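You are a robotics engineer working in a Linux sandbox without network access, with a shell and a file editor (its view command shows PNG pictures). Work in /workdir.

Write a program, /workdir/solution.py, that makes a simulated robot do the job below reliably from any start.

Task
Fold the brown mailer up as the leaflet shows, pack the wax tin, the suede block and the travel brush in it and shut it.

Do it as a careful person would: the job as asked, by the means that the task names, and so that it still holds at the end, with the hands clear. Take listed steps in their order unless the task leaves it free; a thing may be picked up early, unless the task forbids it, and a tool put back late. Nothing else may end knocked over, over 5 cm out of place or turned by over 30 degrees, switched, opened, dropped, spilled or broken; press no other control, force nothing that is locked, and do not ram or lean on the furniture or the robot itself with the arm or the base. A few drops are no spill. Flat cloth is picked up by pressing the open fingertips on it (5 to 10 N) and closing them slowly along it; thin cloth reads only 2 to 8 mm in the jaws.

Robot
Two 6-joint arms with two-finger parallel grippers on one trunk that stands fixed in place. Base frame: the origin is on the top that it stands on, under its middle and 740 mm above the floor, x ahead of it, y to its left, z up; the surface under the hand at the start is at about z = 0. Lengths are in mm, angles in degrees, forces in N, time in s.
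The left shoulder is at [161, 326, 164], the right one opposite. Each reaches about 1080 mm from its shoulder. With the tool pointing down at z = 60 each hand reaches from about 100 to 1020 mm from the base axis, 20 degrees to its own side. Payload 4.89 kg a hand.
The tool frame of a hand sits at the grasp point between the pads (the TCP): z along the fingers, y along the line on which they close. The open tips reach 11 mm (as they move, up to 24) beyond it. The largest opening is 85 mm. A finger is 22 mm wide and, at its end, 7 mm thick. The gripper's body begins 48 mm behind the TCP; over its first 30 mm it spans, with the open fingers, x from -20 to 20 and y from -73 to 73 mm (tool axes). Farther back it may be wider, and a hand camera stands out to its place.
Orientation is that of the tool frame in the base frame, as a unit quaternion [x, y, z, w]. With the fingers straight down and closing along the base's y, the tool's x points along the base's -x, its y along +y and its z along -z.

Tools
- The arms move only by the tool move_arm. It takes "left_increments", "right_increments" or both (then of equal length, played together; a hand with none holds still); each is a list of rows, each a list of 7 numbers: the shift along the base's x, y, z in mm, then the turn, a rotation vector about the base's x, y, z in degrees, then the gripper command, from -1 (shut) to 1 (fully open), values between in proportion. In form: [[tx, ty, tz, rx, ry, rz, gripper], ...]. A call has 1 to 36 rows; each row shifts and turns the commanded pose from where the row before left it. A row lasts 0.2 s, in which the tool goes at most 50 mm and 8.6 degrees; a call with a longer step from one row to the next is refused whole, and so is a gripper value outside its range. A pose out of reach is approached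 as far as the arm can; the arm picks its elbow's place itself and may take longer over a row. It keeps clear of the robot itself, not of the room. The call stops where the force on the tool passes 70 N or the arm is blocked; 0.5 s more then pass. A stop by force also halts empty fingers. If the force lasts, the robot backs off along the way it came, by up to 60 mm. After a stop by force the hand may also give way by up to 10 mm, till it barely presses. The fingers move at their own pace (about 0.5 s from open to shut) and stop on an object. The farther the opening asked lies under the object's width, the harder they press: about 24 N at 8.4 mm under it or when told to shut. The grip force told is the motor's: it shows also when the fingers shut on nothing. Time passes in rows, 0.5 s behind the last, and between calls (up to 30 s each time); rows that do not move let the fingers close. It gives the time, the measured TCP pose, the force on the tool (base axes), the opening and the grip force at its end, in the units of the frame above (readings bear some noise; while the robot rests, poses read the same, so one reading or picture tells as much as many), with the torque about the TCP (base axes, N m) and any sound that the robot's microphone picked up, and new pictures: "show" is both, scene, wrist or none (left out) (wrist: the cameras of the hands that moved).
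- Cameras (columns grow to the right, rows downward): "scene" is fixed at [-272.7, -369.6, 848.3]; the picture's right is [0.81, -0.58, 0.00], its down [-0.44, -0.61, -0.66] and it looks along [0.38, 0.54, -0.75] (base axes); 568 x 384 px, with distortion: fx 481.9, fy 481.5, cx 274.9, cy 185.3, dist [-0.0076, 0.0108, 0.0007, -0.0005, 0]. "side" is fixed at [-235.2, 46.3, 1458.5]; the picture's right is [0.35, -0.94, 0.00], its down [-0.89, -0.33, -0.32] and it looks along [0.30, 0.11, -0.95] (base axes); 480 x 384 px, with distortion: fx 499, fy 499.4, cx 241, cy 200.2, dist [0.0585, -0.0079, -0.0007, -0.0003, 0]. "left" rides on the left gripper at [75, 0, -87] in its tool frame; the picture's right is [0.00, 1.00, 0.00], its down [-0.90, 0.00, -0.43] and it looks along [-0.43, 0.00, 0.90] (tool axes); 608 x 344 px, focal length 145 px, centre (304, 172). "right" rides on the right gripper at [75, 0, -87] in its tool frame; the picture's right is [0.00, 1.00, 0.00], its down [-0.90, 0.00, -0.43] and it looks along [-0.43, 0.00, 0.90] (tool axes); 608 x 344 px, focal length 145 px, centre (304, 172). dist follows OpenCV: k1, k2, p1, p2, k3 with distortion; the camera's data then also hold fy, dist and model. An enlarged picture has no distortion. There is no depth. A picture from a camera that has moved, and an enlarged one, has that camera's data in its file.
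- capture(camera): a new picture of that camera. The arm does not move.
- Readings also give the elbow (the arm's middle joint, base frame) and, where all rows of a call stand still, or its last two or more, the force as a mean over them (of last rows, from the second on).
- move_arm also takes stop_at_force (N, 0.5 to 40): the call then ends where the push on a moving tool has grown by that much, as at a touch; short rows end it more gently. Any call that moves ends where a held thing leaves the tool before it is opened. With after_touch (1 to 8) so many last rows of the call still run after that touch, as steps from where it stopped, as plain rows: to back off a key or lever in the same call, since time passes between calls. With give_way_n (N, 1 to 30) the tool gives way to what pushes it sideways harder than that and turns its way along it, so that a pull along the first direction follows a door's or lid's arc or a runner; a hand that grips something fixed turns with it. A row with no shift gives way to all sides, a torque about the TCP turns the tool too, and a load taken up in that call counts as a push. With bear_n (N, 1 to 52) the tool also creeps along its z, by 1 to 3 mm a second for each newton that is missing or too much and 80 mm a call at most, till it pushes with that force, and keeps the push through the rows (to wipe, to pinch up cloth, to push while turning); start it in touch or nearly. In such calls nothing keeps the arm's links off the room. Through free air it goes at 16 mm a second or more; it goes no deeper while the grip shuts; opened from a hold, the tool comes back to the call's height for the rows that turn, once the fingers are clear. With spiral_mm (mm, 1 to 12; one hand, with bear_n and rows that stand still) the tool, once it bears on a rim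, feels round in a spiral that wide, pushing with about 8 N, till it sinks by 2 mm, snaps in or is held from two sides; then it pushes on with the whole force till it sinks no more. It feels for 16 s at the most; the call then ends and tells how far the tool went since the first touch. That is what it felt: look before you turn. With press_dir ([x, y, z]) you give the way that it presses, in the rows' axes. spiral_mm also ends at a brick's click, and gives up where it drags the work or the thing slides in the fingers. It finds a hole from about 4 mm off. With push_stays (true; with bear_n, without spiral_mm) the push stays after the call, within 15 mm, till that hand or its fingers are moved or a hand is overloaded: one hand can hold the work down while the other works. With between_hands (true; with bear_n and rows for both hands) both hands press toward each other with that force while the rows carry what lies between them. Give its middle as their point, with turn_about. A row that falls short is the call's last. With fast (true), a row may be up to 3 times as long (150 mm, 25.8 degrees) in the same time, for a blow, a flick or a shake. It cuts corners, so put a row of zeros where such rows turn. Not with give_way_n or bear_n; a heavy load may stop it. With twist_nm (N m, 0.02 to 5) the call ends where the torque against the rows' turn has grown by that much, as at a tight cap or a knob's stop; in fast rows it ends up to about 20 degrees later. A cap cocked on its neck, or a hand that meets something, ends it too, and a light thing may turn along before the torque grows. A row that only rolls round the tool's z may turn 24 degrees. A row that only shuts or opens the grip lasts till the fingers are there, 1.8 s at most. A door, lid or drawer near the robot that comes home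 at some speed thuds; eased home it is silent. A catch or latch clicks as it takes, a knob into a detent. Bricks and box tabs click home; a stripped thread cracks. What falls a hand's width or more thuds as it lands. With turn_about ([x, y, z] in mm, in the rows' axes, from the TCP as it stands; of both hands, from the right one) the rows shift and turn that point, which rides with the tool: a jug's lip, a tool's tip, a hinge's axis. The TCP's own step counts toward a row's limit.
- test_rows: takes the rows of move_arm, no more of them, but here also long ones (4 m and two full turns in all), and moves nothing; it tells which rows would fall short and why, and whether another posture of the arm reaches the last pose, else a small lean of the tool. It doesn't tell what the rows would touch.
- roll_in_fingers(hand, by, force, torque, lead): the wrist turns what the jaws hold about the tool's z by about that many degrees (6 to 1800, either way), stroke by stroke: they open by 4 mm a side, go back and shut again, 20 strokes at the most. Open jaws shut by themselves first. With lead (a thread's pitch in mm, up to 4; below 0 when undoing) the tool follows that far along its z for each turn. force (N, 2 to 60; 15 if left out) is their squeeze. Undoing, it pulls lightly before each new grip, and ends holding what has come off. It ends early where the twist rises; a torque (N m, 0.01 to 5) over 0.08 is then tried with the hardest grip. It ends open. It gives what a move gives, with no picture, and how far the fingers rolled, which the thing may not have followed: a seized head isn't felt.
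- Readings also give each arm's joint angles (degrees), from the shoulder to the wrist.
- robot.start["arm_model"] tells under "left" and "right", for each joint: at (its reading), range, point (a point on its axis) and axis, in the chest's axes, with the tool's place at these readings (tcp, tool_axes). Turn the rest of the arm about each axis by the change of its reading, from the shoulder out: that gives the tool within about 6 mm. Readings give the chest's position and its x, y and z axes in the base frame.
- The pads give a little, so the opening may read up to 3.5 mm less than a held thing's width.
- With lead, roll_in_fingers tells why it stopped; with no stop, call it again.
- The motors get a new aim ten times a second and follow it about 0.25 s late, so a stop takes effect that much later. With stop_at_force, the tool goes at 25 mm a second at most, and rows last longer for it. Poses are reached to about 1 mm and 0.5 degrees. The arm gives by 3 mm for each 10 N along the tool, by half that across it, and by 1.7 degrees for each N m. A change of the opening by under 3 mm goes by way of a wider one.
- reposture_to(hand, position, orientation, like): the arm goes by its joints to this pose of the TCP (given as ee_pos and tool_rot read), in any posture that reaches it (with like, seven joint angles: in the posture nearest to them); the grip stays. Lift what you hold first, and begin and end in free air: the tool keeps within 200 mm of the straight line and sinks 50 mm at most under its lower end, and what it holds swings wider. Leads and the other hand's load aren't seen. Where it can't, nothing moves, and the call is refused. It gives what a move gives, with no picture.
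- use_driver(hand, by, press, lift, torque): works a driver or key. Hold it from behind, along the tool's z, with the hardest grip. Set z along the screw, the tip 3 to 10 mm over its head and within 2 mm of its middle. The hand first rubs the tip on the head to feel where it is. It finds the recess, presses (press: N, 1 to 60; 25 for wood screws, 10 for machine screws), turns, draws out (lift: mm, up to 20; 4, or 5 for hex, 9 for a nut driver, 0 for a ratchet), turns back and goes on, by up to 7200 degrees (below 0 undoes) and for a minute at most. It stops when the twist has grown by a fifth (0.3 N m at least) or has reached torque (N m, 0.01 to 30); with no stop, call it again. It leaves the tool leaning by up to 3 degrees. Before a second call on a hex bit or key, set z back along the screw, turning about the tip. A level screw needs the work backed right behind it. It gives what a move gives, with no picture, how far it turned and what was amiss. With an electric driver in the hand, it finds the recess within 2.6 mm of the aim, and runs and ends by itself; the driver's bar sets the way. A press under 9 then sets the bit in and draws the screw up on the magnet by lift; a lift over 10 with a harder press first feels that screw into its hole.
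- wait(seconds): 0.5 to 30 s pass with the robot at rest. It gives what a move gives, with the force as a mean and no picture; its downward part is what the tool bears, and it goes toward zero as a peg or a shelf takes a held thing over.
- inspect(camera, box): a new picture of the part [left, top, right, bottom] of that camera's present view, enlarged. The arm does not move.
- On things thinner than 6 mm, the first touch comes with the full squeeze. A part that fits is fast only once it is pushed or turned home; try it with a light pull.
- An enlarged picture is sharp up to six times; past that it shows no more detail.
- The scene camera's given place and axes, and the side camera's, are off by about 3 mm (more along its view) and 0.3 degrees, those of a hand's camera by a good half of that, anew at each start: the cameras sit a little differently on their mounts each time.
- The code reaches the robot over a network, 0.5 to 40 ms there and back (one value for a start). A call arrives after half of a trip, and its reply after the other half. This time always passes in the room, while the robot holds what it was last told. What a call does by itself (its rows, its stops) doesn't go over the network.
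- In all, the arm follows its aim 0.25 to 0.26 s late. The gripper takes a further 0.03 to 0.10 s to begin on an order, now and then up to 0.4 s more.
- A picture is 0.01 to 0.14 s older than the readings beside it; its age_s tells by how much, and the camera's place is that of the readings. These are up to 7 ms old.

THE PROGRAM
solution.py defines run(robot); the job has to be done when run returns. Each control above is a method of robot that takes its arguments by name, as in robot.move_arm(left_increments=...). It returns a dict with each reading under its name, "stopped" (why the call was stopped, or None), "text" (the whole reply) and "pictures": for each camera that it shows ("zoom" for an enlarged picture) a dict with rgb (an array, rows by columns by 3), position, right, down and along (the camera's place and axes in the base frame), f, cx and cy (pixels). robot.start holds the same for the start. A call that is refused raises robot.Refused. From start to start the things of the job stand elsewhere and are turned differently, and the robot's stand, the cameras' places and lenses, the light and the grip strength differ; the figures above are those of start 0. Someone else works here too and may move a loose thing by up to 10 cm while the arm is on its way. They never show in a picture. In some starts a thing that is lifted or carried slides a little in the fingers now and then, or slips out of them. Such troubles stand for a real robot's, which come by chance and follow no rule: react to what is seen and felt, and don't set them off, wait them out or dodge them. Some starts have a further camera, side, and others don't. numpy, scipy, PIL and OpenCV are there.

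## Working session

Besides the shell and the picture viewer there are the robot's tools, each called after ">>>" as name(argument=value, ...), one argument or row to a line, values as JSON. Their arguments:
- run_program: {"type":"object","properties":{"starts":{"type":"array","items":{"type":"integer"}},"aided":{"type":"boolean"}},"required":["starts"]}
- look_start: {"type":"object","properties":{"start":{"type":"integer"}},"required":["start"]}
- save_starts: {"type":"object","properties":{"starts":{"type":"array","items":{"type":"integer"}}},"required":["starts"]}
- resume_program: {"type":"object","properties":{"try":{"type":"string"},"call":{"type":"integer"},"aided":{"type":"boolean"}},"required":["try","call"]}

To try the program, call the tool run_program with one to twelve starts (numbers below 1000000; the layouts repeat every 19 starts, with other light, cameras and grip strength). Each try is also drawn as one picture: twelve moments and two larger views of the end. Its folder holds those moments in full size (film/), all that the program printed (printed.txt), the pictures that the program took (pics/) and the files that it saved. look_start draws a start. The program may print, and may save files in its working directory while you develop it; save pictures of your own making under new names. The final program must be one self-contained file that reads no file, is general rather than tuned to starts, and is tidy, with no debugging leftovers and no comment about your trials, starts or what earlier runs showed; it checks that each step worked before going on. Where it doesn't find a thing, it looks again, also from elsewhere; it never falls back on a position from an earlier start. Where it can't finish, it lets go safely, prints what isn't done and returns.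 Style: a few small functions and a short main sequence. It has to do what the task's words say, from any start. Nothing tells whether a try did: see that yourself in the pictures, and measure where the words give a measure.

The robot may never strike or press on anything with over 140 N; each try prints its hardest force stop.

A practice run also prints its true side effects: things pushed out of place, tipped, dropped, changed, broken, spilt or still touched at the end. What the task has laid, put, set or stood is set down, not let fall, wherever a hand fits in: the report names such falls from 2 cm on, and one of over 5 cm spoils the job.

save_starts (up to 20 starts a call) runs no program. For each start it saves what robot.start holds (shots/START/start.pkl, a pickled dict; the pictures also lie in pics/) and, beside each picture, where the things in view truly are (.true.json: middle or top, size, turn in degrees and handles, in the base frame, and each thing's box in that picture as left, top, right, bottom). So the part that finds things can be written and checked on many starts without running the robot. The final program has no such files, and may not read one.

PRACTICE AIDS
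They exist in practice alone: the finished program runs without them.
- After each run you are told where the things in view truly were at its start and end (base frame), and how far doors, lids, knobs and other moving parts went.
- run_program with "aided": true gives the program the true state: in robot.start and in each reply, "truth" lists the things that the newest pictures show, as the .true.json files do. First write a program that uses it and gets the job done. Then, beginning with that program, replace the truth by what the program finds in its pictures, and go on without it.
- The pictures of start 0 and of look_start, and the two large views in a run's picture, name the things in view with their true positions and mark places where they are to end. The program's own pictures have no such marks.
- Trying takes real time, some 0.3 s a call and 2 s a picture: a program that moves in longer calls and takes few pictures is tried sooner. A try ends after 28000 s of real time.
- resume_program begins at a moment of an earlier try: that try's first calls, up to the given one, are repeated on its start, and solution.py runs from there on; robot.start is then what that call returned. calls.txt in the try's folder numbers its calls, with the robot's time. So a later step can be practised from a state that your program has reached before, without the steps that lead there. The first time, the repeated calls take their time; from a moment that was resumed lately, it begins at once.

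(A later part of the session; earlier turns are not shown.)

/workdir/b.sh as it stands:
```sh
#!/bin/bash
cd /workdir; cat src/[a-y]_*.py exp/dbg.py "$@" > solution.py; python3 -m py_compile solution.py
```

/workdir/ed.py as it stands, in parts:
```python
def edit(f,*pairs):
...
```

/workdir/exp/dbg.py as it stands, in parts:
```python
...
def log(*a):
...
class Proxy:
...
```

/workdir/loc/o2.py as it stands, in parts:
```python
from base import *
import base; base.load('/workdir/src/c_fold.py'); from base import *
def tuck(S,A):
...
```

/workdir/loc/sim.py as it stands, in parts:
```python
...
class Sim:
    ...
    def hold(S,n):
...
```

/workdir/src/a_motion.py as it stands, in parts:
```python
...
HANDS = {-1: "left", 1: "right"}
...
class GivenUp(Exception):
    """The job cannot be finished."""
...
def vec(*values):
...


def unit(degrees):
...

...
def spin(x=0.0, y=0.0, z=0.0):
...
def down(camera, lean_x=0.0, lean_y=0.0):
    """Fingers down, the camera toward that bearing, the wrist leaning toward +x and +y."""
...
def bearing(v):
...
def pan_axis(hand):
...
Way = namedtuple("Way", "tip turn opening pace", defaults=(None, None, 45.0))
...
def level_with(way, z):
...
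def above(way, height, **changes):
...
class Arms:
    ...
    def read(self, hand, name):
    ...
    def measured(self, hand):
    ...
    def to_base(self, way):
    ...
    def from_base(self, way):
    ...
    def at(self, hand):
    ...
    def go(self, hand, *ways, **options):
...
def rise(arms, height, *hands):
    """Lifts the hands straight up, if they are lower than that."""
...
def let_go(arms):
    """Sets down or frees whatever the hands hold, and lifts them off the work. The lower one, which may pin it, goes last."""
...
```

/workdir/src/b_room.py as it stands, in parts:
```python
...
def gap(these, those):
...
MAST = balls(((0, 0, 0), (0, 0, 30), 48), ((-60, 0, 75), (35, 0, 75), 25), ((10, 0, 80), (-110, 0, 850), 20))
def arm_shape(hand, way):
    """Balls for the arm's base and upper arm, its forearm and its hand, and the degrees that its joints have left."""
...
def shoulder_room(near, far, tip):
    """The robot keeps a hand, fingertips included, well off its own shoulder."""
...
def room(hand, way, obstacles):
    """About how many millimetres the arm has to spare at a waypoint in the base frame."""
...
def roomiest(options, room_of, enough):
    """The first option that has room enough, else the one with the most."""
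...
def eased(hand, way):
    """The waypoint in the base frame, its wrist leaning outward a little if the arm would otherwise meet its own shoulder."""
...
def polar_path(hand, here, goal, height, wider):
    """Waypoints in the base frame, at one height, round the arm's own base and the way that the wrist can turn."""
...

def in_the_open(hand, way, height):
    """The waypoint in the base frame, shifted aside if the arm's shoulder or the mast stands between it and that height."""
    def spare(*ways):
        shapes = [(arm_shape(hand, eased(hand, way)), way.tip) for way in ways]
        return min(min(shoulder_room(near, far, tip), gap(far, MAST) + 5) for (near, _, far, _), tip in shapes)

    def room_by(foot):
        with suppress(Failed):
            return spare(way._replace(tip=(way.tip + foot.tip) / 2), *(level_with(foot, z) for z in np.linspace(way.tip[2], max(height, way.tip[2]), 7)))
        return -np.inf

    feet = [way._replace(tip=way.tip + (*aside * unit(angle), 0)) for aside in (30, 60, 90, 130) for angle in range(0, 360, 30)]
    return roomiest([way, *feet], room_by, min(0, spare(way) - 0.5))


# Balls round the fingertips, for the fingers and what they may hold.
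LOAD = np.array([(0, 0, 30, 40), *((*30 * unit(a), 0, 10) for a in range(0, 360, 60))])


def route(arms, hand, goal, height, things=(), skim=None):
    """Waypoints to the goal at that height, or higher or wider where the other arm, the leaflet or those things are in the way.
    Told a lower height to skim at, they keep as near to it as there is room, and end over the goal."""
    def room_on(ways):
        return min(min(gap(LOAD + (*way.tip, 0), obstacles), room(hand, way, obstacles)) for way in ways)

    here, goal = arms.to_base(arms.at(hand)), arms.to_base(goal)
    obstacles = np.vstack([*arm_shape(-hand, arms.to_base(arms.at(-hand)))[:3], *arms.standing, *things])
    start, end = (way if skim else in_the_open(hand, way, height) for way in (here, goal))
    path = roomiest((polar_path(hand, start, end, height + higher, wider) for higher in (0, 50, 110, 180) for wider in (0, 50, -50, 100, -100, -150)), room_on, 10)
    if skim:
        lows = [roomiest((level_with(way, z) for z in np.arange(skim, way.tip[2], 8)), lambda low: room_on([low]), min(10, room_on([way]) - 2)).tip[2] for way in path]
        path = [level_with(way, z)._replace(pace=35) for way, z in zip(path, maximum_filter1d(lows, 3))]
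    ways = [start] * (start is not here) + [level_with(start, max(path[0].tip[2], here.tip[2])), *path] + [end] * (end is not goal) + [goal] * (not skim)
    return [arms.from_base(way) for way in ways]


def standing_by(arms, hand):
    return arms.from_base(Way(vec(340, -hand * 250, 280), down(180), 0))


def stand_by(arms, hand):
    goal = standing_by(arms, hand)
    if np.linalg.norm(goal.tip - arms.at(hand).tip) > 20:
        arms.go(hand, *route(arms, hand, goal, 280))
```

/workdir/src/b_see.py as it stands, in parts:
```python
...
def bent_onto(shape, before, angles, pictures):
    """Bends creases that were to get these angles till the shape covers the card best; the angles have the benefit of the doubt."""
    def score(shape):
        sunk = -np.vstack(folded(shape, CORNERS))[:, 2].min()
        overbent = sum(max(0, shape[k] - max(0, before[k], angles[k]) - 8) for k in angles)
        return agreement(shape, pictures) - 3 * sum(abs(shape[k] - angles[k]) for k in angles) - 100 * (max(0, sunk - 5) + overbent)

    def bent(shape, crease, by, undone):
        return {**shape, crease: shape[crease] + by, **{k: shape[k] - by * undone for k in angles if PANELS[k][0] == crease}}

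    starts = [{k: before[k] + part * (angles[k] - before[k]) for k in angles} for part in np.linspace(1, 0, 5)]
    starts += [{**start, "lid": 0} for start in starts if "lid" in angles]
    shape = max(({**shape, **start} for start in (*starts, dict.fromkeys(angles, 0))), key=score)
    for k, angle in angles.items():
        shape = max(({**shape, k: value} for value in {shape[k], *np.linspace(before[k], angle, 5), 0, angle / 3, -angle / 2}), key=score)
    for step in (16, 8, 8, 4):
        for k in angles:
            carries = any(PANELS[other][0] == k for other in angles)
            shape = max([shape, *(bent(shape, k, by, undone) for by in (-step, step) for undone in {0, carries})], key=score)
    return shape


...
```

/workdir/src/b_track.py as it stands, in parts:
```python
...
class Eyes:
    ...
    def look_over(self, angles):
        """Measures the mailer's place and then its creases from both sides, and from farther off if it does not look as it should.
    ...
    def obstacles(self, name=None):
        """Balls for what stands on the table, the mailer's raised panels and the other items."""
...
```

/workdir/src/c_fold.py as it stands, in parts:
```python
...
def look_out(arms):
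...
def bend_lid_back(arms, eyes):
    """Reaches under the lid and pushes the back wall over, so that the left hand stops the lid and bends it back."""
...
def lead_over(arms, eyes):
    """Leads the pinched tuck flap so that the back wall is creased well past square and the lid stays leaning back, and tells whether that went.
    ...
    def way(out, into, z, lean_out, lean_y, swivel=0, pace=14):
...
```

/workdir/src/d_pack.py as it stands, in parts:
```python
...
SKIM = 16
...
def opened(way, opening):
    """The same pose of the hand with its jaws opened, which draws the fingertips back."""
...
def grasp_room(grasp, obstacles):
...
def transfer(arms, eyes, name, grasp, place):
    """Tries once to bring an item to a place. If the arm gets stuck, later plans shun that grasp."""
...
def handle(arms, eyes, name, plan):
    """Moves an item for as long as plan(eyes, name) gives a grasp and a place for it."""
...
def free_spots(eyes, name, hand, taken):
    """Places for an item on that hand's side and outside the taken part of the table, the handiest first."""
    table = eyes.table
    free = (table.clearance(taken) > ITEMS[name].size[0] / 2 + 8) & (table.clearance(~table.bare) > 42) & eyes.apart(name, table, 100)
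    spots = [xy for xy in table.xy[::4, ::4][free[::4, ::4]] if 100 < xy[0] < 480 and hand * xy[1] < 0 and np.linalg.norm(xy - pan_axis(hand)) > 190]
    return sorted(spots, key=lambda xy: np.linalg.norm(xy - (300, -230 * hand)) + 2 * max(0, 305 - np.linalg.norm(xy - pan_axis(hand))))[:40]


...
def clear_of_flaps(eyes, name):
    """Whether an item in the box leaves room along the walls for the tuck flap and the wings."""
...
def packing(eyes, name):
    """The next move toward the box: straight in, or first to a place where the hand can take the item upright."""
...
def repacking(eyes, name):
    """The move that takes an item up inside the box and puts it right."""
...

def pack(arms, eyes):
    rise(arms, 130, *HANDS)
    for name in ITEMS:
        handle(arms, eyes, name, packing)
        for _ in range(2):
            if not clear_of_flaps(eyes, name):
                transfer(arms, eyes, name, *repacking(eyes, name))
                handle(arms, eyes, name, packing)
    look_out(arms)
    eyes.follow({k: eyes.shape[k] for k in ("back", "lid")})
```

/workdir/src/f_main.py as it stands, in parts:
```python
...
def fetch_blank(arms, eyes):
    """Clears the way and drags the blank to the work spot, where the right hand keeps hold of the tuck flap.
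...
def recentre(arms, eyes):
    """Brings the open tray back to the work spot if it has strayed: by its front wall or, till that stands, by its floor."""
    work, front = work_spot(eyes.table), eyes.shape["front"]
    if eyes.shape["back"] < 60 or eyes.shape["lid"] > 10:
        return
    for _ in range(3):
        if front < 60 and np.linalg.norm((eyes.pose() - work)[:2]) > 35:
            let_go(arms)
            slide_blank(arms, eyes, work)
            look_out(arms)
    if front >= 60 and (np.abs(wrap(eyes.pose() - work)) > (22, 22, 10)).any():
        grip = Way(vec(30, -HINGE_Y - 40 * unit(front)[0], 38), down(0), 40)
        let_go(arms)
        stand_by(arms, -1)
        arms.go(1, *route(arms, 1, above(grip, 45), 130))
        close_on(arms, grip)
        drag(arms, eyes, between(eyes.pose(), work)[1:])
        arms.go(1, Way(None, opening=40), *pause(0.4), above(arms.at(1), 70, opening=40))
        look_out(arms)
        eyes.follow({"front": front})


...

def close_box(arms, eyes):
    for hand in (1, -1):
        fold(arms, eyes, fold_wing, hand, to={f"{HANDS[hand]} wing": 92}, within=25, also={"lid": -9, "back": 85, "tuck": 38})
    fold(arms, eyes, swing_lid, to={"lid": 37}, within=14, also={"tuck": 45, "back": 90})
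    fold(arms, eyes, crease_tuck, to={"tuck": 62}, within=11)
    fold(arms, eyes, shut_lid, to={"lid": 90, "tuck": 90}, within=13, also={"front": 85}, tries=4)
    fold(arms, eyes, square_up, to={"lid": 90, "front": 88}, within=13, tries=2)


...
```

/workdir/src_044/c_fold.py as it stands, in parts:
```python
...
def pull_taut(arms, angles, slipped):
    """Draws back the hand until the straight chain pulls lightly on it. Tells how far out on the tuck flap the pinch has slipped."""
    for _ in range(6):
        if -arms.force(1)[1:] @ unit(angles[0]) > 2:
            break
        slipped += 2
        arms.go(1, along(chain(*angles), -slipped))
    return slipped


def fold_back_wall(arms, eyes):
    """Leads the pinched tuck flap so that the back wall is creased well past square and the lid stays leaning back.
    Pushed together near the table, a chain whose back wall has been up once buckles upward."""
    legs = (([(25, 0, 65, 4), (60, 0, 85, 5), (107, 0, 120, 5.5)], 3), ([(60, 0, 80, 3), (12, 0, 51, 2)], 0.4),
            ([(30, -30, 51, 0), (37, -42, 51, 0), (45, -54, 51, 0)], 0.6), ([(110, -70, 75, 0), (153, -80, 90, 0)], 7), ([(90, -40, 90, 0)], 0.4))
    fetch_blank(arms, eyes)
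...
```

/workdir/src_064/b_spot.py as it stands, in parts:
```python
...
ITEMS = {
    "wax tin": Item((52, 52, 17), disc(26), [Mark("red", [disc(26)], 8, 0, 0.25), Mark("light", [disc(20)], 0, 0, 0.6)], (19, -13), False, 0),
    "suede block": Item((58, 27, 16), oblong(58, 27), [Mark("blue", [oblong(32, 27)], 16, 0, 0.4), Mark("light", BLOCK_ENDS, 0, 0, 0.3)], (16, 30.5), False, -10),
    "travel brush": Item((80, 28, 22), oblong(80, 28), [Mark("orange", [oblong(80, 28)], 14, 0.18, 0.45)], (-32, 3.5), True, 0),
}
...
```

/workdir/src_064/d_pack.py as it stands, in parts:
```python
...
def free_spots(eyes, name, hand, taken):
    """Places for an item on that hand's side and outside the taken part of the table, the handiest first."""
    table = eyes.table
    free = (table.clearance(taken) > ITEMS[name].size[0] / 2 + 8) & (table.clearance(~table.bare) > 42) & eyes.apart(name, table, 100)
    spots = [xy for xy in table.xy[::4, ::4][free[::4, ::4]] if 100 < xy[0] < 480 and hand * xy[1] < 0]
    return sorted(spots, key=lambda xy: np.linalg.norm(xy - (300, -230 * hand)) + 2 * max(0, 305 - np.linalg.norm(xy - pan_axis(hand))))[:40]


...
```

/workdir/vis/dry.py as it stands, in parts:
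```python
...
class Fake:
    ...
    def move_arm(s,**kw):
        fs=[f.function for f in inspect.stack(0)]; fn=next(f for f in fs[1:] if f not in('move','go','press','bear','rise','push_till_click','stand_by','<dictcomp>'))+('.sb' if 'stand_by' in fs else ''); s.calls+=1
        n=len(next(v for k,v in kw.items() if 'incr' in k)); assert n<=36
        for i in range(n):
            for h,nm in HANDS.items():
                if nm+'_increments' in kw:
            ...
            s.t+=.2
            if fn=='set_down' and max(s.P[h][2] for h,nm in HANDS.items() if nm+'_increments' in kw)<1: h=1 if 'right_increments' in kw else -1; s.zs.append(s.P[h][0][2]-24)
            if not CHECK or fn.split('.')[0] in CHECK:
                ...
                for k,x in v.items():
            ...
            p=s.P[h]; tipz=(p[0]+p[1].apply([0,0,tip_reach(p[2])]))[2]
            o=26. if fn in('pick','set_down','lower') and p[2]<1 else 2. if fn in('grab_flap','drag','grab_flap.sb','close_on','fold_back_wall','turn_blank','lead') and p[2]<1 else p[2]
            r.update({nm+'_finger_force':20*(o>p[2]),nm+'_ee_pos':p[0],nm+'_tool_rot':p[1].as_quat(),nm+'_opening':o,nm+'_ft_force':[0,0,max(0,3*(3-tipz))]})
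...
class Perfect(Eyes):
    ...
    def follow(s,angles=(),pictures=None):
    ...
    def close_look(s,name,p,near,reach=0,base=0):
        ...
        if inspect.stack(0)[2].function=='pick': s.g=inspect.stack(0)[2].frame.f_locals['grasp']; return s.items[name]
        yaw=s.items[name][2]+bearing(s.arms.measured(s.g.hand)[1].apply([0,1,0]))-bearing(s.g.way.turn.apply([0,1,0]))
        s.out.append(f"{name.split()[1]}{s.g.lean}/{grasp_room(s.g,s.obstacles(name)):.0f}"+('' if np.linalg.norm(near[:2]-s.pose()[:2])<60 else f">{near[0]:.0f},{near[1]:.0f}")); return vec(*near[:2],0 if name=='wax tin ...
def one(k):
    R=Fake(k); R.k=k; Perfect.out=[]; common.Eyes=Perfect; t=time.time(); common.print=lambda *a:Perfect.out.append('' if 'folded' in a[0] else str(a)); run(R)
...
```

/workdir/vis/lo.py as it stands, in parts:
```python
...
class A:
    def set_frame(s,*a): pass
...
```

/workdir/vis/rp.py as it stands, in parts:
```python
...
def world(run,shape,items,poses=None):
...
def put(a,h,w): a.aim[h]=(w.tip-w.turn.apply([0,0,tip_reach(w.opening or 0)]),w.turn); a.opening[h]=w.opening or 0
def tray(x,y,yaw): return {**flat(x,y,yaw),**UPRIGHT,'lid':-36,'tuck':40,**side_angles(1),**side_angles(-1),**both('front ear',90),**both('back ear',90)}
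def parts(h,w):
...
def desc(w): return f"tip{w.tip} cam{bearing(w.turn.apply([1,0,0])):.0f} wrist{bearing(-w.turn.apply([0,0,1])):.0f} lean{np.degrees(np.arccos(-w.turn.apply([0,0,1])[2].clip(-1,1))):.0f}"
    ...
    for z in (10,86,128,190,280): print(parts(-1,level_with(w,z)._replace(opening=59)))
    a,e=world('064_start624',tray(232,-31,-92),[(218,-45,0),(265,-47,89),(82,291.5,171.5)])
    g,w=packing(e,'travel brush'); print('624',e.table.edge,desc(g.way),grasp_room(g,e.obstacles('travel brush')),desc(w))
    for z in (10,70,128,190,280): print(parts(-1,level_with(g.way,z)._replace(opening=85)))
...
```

```bash
cd /workdir && cat > /tmp/e7.py <<'EOF'
from ed import edit
edit('b_see.py',
('''    starts += [{**start, "lid": 0} for start in starts if "lid" in angles]
''',''))
edit('c_fold.py',
('''    for _ in range(3):
        fetch_blank(arms, eyes)
        if lead_over(arms, eyes):
            arms.go(1, Way(vec(120, 0, 190), opening=0))
            arms.go(-1, Way(vec(0, -24, 20)))
            return
        bend_lid_back(arms, eyes)
    raise GivenUp("the lid keeps bending the wrong way")
''','''    for _ in range(6):
        fetch_blank(arms, eyes)
        try:
            if lead_over(arms, eyes):
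                arms.go(1, Way(vec(120, 0, 190), opening=0))
                arms.go(-1, Way(vec(0, -24, 20)))
                return
            bend_lid_back(arms, eyes)
        except Failed:
            let_go(arms)
            eyes.look_over({"back": 55, "lid": -8, "tuck": 45})
    raise GivenUp("the back wall could not be led over")
'''))
edit('d_pack.py',
('''def pack(arms, eyes):
    rise(arms, 130, *HANDS)
    for name in ITEMS:
        handle(arms, eyes, name, packing)
        for _ in range(2):
            if not clear_of_flaps(eyes, name):
                transfer(arms, eyes, name, *repacking(eyes, name))
                handle(arms, eyes, name, packing)
    look_out(arms)
    eyes.follow({k: eyes.shape[k] for k in ("back", "lid")})
''','''def pack_item(arms, eyes, name):
    handle(arms, eyes, name, packing)
    for _ in range(2):
        if not clear_of_flaps(eyes, name):
            transfer(arms, eyes, name, *repacking(eyes, name))
            handle(arms, eyes, name, packing)
'''))
edit('f_main.py',
('''def close_box(arms, eyes):''','''def pack(arms, eyes):
    rise(arms, 130, *HANDS)
    for name in ITEMS:
        with suppress(Failed):
            recentre(arms, eyes)
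        pack_item(arms, eyes, name)
    look_out(arms)
    eyes.follow({k: eyes.shape[k] for k in ("back", "lid")})


def close_box(arms, eyes):'''))
EOF
PYTHONPATH=. python3 /tmp/e7.py; cd vis; sed -i "s/fn in('pick','set_down','lower')/fn in('pick','set_down','lower','carry')/; s/if fn=='set_down' and max/if fn=='carry' and max/; s/'turn_blank','lead')/'turn_blank','lead','lead_over')/" dry.py
cat > /tmp/p.py <<'EOF'
s=open('/workdir/vis/dry.py').read()
s=s.replace("def one(k):","""_io=in_the_open
def _io2(h,w,z):
    r=_io(h,w,z)
    if r is not w: Perfect.out.append(f"<OPEN {inspect.stack(0)[3].function} {h} {w.tip.round()}>{(r.tip-w.tip)[:2].round()}>")
    return r
common.in_the_open=_io2
def one(k):""")
s=s.replace("""        yaw=s.items[name][2]+bearing(s.arms.measured(s.g.hand)[1].apply([0,1,0]))-bearing(s.g.way.turn.apply([0,1,0]))
""","""        yaw=s.items[name][2]
""")
open('/workdir/vis/dry.py','w').write(s)
EOF
python3 /tmp/p.py; time python3 dry.py all 2>&1 | cut -c1-420
```

```text
0 z[92  3 25  0  0  0] t537 c8 tin0/23>133,-148 tin0/23>340,-280 block-20/57>291,280 block-20/57>340,280 brush0/90>379,-31 brush0/90>440,-240 tin0/48>340,-280 tin0/48 block-10/32>340,280 block-10/32 brush0/80>440,-240 brush0/80  ! 
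1 z[104   3  25   0   0   0] t541 c10 block-42/30>24,269 block-42/30>341,281 brush-20/35>289,-278 brush-20/35>340,-300 tin-42/19>81,-286 tin-42/19>400,-219 tin0/47>400,-219 tin0/47 block-10/32>341,281 block-10/32 brush0/45>340,-300 brush0/45  ! 
2 z[86  8 29  0 22  0] t537 c11 brush0/31>308,-275 brush0/31>340,-300 tin-32/29>40,-263 tin-32/29>380,-199 tin0/24>380,-199 tin0/24 block-32/42>199,252 block-32/42>301,221 block-10/42>301,221 block-10/42 brush0/45>340,-300 brush0/45  ! 
3 z[166   3  25   0   0   0] t559 c9 block-20/36>81,182 block-20/36>340,260 brush0/60>217,-138 brush0/60>340,-300 tin-32/37>69,-250 tin-32/37>279,-199 tin0/31>279,-199 tin0/31 block-10/43>340,260 block-10/43 brush0/45>340,-300 brush0/45  ! 
4 z[91  5 25  0  0  0] t538 c8 tin0/75>285,-159 tin0/75>340,-280 block0/26>294,257 block0/26>360,280 brush-20/20>129,-193 brush-20/20>440,-240 tin0/48>340,-280 tin0/48 block-10/20>360,280 block-10/20 brush0/80>440,-240 brush0/80  ! 
5 z[78  3 25  0  0  0] t533 c8 tin0/47>139,-119 tin0/47>340,-280 block-20/28>280,325 block-20/28>380,300 brush0/90>302,-36 brush0/90>440,-240 tin0/48>340,-280 tin0/48 block-10/28>380,300 block-10/28 brush0/80>440,-240 brush0/80  ! 
6 z[108   3  25   0   0   0] t540 c8 tin0/62>376,-193 tin0/62>340,-280 tin0/48>340,-280 tin0/48 block50/29>61,273 block50/29>302,242 block-10/29>302,242 block-10/29 brush-32/39>38,-258 brush-32/39>300,-240 brush0/31>300,-240 brush0/31  ! 
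7 z[146   9  25   0   0   0] t562 c9 tin-20/54>158,-215 tin-20/54>340,-279 block-42/26>83,279 block-42/26>340,378 brush-20/23>4,-167 brush-20/23>440,-240 tin0/49>340,-279 tin0/49 block-10/21>340,378 block-10/21 brush0/80>440,-240 brush0/80  ! fold_wing:lleaf=-7
8 z[118  14  25   0   0   0] t529 c13 tin-32/32>194,-340 tin-32/32>420,-239 block0/81>241,96 block0/81>320,260 tin0/71>420,-239 tin0/71 block-10/26>320,260 block-10/26 brush0/48>357,-335 brush0/48  ! 
9 z[140  18  25   0   0   0] t553 c10 tin-20/67>171,-174 tin-20/67>340,-279 brush-32/45>172,-293 brush-32/45>440,-240 tin0/49>340,-279 tin0/49 block-42/16>160,335 block-42/16>260,240 block-10/27>260,240 block-10/27 brush0/80>440,-240 brush0/80  ! fold_wing:lleaf=-1
10 z[110   3  25   0   0   0] t546 c7 tin-20/47>120,-162 tin-20/47>340,-279 tin0/49>340,-279 tin0/49 block50/15>181,374 block50/15>300,240 block-10/20>300,240 block-10/20 brush20/32>28,-180 brush20/32>300,-240 brush0/31>300,-240 brush0/31  ! 
11 z[237   3  23   0   0   0] t642 c8 brush-20/28>22,124 brush-20/28>260,340 tin-32/22>122,287 tin-32/22>259,179 tin0/48>259,179 tin0/48 block-20/26>248,-439 block-20/26>259,-219 block-10/25>259,-219 block-10/25 brush-20/48>260,340 brush-20/48>260,200 brush0/32>260,200 brush0/32  ! 
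12 z[75 16 44  7 17 13] t548 c10 block-20/25>199,245 block-20/25>301,599 brush0/43>187,-145 brush0/43>340,-300 tin-32/38>62,-213 tin-32/38>279,-199 tin0/31>279,-199 tin0/31 block-10/31>301,599 block-10/31 brush0/45>340,-300 brush0/45  ! 
13 z[116   3  25   0   0   0] t546 c7 tin0/51>310,-226 tin0/51>360,-320 block-20/47>115,152 block-20/47>321,261 brush32/30>112,-213 brush32/30>460,-260 tin0/51>360,-320 tin0/51 block-10/29>321,261 block-10/29 brush0/90>460,-260 brush0/90  ! 
14 z[115   3  23   0   0   0] t608 c9 block-20/27>189,-296 block-20/27>260,-640 tin-32/25>117,281 tin-32/25>259,179 tin0/48>259,179 tin0/48 block-10/43>260,-640 block-10/43 brush50/38>212,389 brush50/38>260,200 brush0/32>260,200 brush0/32  ! 
15 z[155   8  23   0   0   0] t620 c12 tin0/81>225,109 tin0/81>260,640 brush-20/32>34,151 brush-20/32>260,340 tin0/35>260,640 tin0/35 block20/32>264,-401 block20/32>240,-200 block-10/27>240,-200 block-10/27 brush-20/48>260,340 brush-20/48>260,200 brush0/32>260,200 brush0/32  ! 
16 z[0 0 0 0 0 0] t7 c1 ('Not done: folding the mailer, packing it, shutting it (there is no free place for the wax tin).',) ! 
17 z[117   3  25   0   0   0] t523 c8 tin-42/25>170,-331 tin-42/25>279,-199 tin0/31>279,-199 tin0/31 block-10/13>19,195 block-10/13 brush0/25>317,-308 brush0/25  ! sweep_ear:lleaf=-4
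18 z[119   3  25   0   0   0] t546 c10 brush0/90>356,-197 brush0/90>340,-300 tin-32/41>214,-307 tin-32/41>279,-199 tin0/31>279,-199 tin0/31 block-32/33>220,367 block-32/33>280,240 block-10/25>280,240 block-10/25 brush0/45>340,-300 brush0/45  ! 
real	1m24.544s
user	2m40.540s
sys	0m2.911s
```

```bash
cd /workdir && cat > /tmp/e8.py <<'EOF'
from ed import edit
edit('d_pack.py',
(''' and hand * xy[1] < 0 and np.linalg.norm(xy - pan_axis(hand)) > 190]''',''' and hand * xy[1] < 0]'''),
('''+ 2 * max(0, 305 - np.linalg.norm(xy - pan_axis(hand))))[:40]''','''+ np.interp(np.linalg.norm(xy - pan_axis(hand)), (130, 200, 305), (700, 210, 0)))[:40]'''))
EOF
PYTHONPATH=. python3 /tmp/e8.py; cd vis; python3 dry.py 16,11 2>&1 | cut -c1-700; cat > io.py <<'EOF'
from rp import *
a,e=world('064_start624',tray(232,-31,-92),[(218,-45,0),(265,-47,89),(82,291.5,171.5)])
g,w=packing(e,'travel brush'); print('624',desc(g.way),grasp_room(g,e.obstacles('travel brush')),desc(w))
t=time.time(); R=route(a,-1,above(opened(g.way,85),50),190); print(time.time()-t)
for x in R[-8:]: print(x.tip,parts(-1,eased(-1,x._replace(opening=85))))
put(a,-1,above(g.way,SKIM)); R=route(a,-1,w,90,e.obstacles('travel brush'),w.tip[2]+SKIM)
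for x in R[:8]: print(x.tip,parts(-1,eased(-1,x._replace(opening=28))))
put(a,-1,Way(vec(119,301,129),spin(z=0)*down(-90,0,-42),59))
a.set_frame(131,2,-98); put(a,1,a.to_base(Way(vec(59,-108,95),down(-90),0))); R=route(a,1,standing_by(a,1),280)
for x in R[:5]: x=a.to_base(x); print(x.tip,parts(1,x))
EOF
mv io.py ioo.py; python3 ioo.py
```

```text
16 z[236  25  23   0   0   0] t729 c16 tin-20/39>5,141 tin-20/39>220,320 <OPEN pick 1 [ 189. -365.   69.]>[30.  0.]> block50/12>179,-364 block50/12>220,-640 brush50/34>118,247 brush50/34>220,500 tin-20/33>220,320 tin-20/33>219,180 tin0/28>219,180 tin0/28 block-10/54>220,-640 block-10/54 brush-42/24>220,500 brush-42/24>220,180 brush0/28>220,180 brush0/28  ! lead_over:lmast=-1 crease_tuck:lmast=-3
11 z[237   3  23   0   0   0] t642 c11 brush-20/28>22,124 brush-20/28>260,340 tin-32/22>122,287 tin-32/22>259,179 tin0/48>259,179 tin0/48 block-20/26>248,-439 block-20/26>259,-219 block-10/25>259,-219 block-10/25 brush-20/48>260,340 brush-20/48>260,200 brush0/32>260,200 brush0/32  ! 
624 tip[ 82.1 291.5   9. ] cam-24 wrist-24 lean42 -9.403494534129607 tip[200.1 160.    9. ] cam0 wrist-0 lean42
0.7067677974700928
[187. 268. 190.] z190: j80 self89 tips70 mid209 mast260
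[179.2 271.5 190. ] z190: j65 self85 tips66 mid205 mast255
[171.7 275.3 190. ] z190: j50 self82 tips61 mid200 mast252
[164.3 279.3 190. ] z190: j34 self79 tips57 mid195 mast250
[157.2 283.5 190. ] z190: j19 self75 tips52 mid191 mast249
[150.2 287.9 190. ] z190: j3 self71 tips48 mid187 mast249
[150.2 287.9  68.8] z69: j3 self49 tips70 mid187 mast221
[ 90.2 287.9  68.8] z69: j-3 self2 tips30 mid190 mast193
[ 82.1 291.5 265. ] z265: j-2 self75 tips46 mid191 mast220
[ 84.3 284.6 265. ] z265: j14 self79 tips50 mid195 mast216
[ 86.6 277.7 265. ] z265: j30 self83 tips54 mid200 mast213
[ 88.9 271.  265. ] z265: j45 self86 tips59 mid204 mast212
[ 91.4 264.3 257. ] z257: j61 self84 tips59 mid209 mast211
[ 94.  257.7 257. ] z257: j76 self86 tips64 mid213 mast212
[ 96.6 251.2 249. ] z249: j92 self84 tips63 mid213 mast212
[ 99.3 244.8  25. ] z25: j107 self12 tips84 mid219 mast153
[ 15.8 -41.4 280. ] z280: j182 self220 tips300 mid213 mast-11
[ 55.7 -71.9 280. ] z280: j196 self212 tips267 mid212 mast18
[  89. -104.  280.] z280: j210 self189 tips236 mid212 mast59
[ 116.4 -134.5  280. ] z280: j224 self170 tips209 mid211 mast98
[ 139.7 -161.3  280. ] z280: j238 self156 tips189 mid211 mast131
```

```bash
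cd /workdir && cat > /tmp/e9.py <<'EOF'
import re
s=open('src/b_room.py').read()
a=s.index('def in_the_open'); b=s.index('def standing_by')
s=s[:a]+'''# Balls round the fingertips, for the fingers and what they may hold.
LOAD = np.array([(0, 0, 30, 40), *((*30 * unit(a), 0, 10) for a in range(0, 360, 60))])


def in_the_open(hand, way, height, obstacles):
    """The waypoint in the base frame, shifted aside if the arm's shoulder or the mast keeps the hand from rising there."""
    def spare(way):
        near, _, far, joints = arm_shape(hand, eased(hand, way))
        return vec(min(shoulder_room(near, far, way.tip), gap(far, MAST) + 5, 2 * joints + 8), gap(LOAD + (*way.tip, 0), obstacles))

    def room_by(foot):
        with suppress(Failed):
            aside = [spare(way._replace(tip=tip)) - np.minimum(0, spare(way) - 0.5) for tip in np.linspace(way.tip, foot.tip, 3)[1:]]
            return min(np.min(aside), *(spare(level_with(foot, z))[0] for z in np.linspace(way.tip[2], max(height, 250), 8)[1:]))
        return -np.inf

    feet = [way._replace(tip=way.tip + (*shift * unit(angle), 0)) for shift in (30, 60, 90, 130) for angle in range(0, 360, 30)]
    return roomiest([way, *feet], room_by, 0)


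def route(arms, hand, goal, height, things=(), skim=None):
    """Waypoints to the goal at that height, or higher or wider where the other arm, the leaflet or those things are in the way.
    Told a lower height to skim at, they keep as near to it as there is room, and end over the goal."""
    def room_on(ways):
        return min(min(gap(LOAD + (*way.tip, 0), obstacles), room(hand, way, obstacles)) for way in ways)

    here, goal = arms.to_base(arms.at(hand)), arms.to_base(level_with(goal, skim or goal.tip[2]))
    obstacles = np.vstack([*arm_shape(-hand, arms.to_base(arms.at(-hand)))[:3], *arms.standing, *things])
    start, end = (in_the_open(hand, way, height, obstacles) for way in (here, goal))
    path = roomiest((polar_path(hand, start, end, height + higher, wider) for higher in (0, 50, 110, 180) for wider in (0, 50, -50, 100, -100, -150)), room_on, 10)
    if skim:
        lows = [roomiest((level_with(way, z) for z in np.arange(skim, way.tip[2], 8)), lambda low: room_on([low]), min(10, room_on([way]) - 2)).tip[2] for way in path]
        path = [level_with(way, z)._replace(pace=35) for way, z in zip(path, maximum_filter1d(lows, 3))]
    first = [start._replace(pace=20)] * (start is not here) + [level_with(start, max(path[0].tip[2], here.tip[2]))]
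    last = [goal] * (not skim) if end is goal else [end, goal._replace(pace=20)]
    return [arms.from_base(way) for way in (*first, *path, *last)]


'''+s[b:]
open('src/b_room.py','w').write(s)
EOF
python3 /tmp/e9.py; cd vis; sed -i 's/def _io2(h,w,z):/def _io2(h,w,z,o):/; s/r=_io(h,w,z)/r=_io(h,w,z,o)/' dry.py; python3 ioo.py; python3 dry.py all 2>&1 | sed -E 's/ (tin|block|brush)[-0-9]+\/[-0-9]+(>[-0-9,]+)?//g' | cut -c1-500
```

```text
624 tip[ 82.1 291.5   9. ] cam-24 wrist-24 lean42 -9.403494534129607 tip[200.1 160.    9. ] cam0 wrist-0 lean42
0.5819554328918457
[187. 268. 190.] z190: j80 self89 tips70 mid209 mast260
[179.2 271.5 190. ] z190: j65 self85 tips66 mid205 mast255
[171.7 275.3 190. ] z190: j50 self82 tips61 mid200 mast252
[164.3 279.3 190. ] z190: j34 self79 tips57 mid195 mast250
[157.2 283.5 190. ] z190: j19 self75 tips52 mid191 mast249
[150.2 287.9 190. ] z190: j3 self71 tips48 mid187 mast249
[150.2 287.9  68.8] z69: j3 self49 tips70 mid187 mast221
[ 90.2 287.9  68.8] z69: j-3 self2 tips30 mid190 mast193
[134.1 261.5  25. ] z25: j-5 self62 tips91 mid202 mast185
[134.1 261.5  25. ] z25: j-5 self62 tips91 mid202 mast185
[135.4 259.1  25. ] z25: j10 self63 tips96 mid204 mast184
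[136.7 256.8  25. ] z25: j25 self62 tips100 mid206 mast184
[138.1 254.5  25. ] z25: j41 self58 tips105 mid209 mast186
[139.4 252.2  25. ] z25: j56 self54 tips110 mid211 mast188
[140.8 249.9  25. ] z25: j71 self50 tips111 mid213 mast192
[142.2 247.5  25. ] z25: j86 self47 tips110 mid216 mast196
[ 15.8 -71.4  95. ] z95: j182 self121 tips249 mid212 mast-4
[ 15.8 -71.4 280. ] z280: j184 self212 tips270 mid212 mast19
[ 52.5 -70.9 280. ] z280: j198 self212 tips268 mid212 mast18
[ 88.9 -74.1 280. ] z280: j212 self211 tips266 mid212 mast37
[124.4 -81.2 280. ] z280: j225 self211 tips264 mid211 mast68
0 z[92  3 25  0  0  0] t537 c8  ! 
1 z[104   3  25   0   0   0] t541 c11  ! 
2 z[86  8 29  0 22  0] t537 c11  ! 
3 z[166   3  25   0   0   0] t559 c9  ! 
4 z[91  5 25  0  0  0] t538 c8  ! 
5 z[78  3 25  0  0  0] t533 c8  ! 
6 z[108   3  25   0   0   0] t540 c8  ! 
7 z[146   9  25   0   0   0] t562 c8  ! fold_wing:lleaf=-7
8 z[118  14  25   0   0   0] t529 c11  ! 
9 z[142  18  25   0   0   0] t553 c9 <OPEN carry -1 [160. 335.  25.]>[30.  0.]>  ! fold_wing:lleaf=-1
10 z[110   3  25   0   0   0] t546 c8  ! 
11 z[237   3  23   0   0   0] t642 c12  ! 
12 z[75 16 44  7 17 13] t548 c13  ! 
13 z[116   3  25   0   0   0] t546 c8  ! 
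14 z[115   3  23   0   0   0] t608 c11  ! 
15 z[155   8  23   0   0   0] t620 c15  ! 
16 z[222  29  35   0   0   0] t730 c16 <OPEN pick 1 [ 189. -365.   69.]>[30.  0.]> <OPEN carry 1 [ 179. -364.   26.]>[30.  0.]>  ! lead_over:lmast=-1 crease_tuck:lmast=-3
17 z[117   3  25   0   0   0] t523 c8  ! sweep_ear:lleaf=-4
18 z[119   3  25   0   0   0] t546 c10  ! 
```

```bash
cd /workdir && cat > exp/inject2.py <<'EOF'

import os
START=int(os.getcwd().split('start')[-1])
PLAN={638:(107,10),641:(12,3),643:(45,2),629:(153,4)}.get(START,(0,0))
class I: armed=False; done=False
_lead=lead
def lead(arms,start,leg,seconds,slipped=0):
    I.armed=(leg[-1][0]==PLAN[0] and not I.done)
    return _lead(arms,start,leg,seconds,slipped)
_mv=Proxy.move_arm
def _move(s,**kw):
    if I.armed:
        I.armed=False; I.done=True; rows=[list(r) for r in kw['right_increments']]; log('INJECT rows',len(rows))
        for r in rows[PLAN[1]:PLAN[1]+6]: r[6]=0.4
        rows[-1][6]=-1; kw['right_increments']=rows
    return _mv(s,**kw)
Proxy.move_arm=_move
EOF
./b.sh exp/inject2.py
```

```text
(no output)
```

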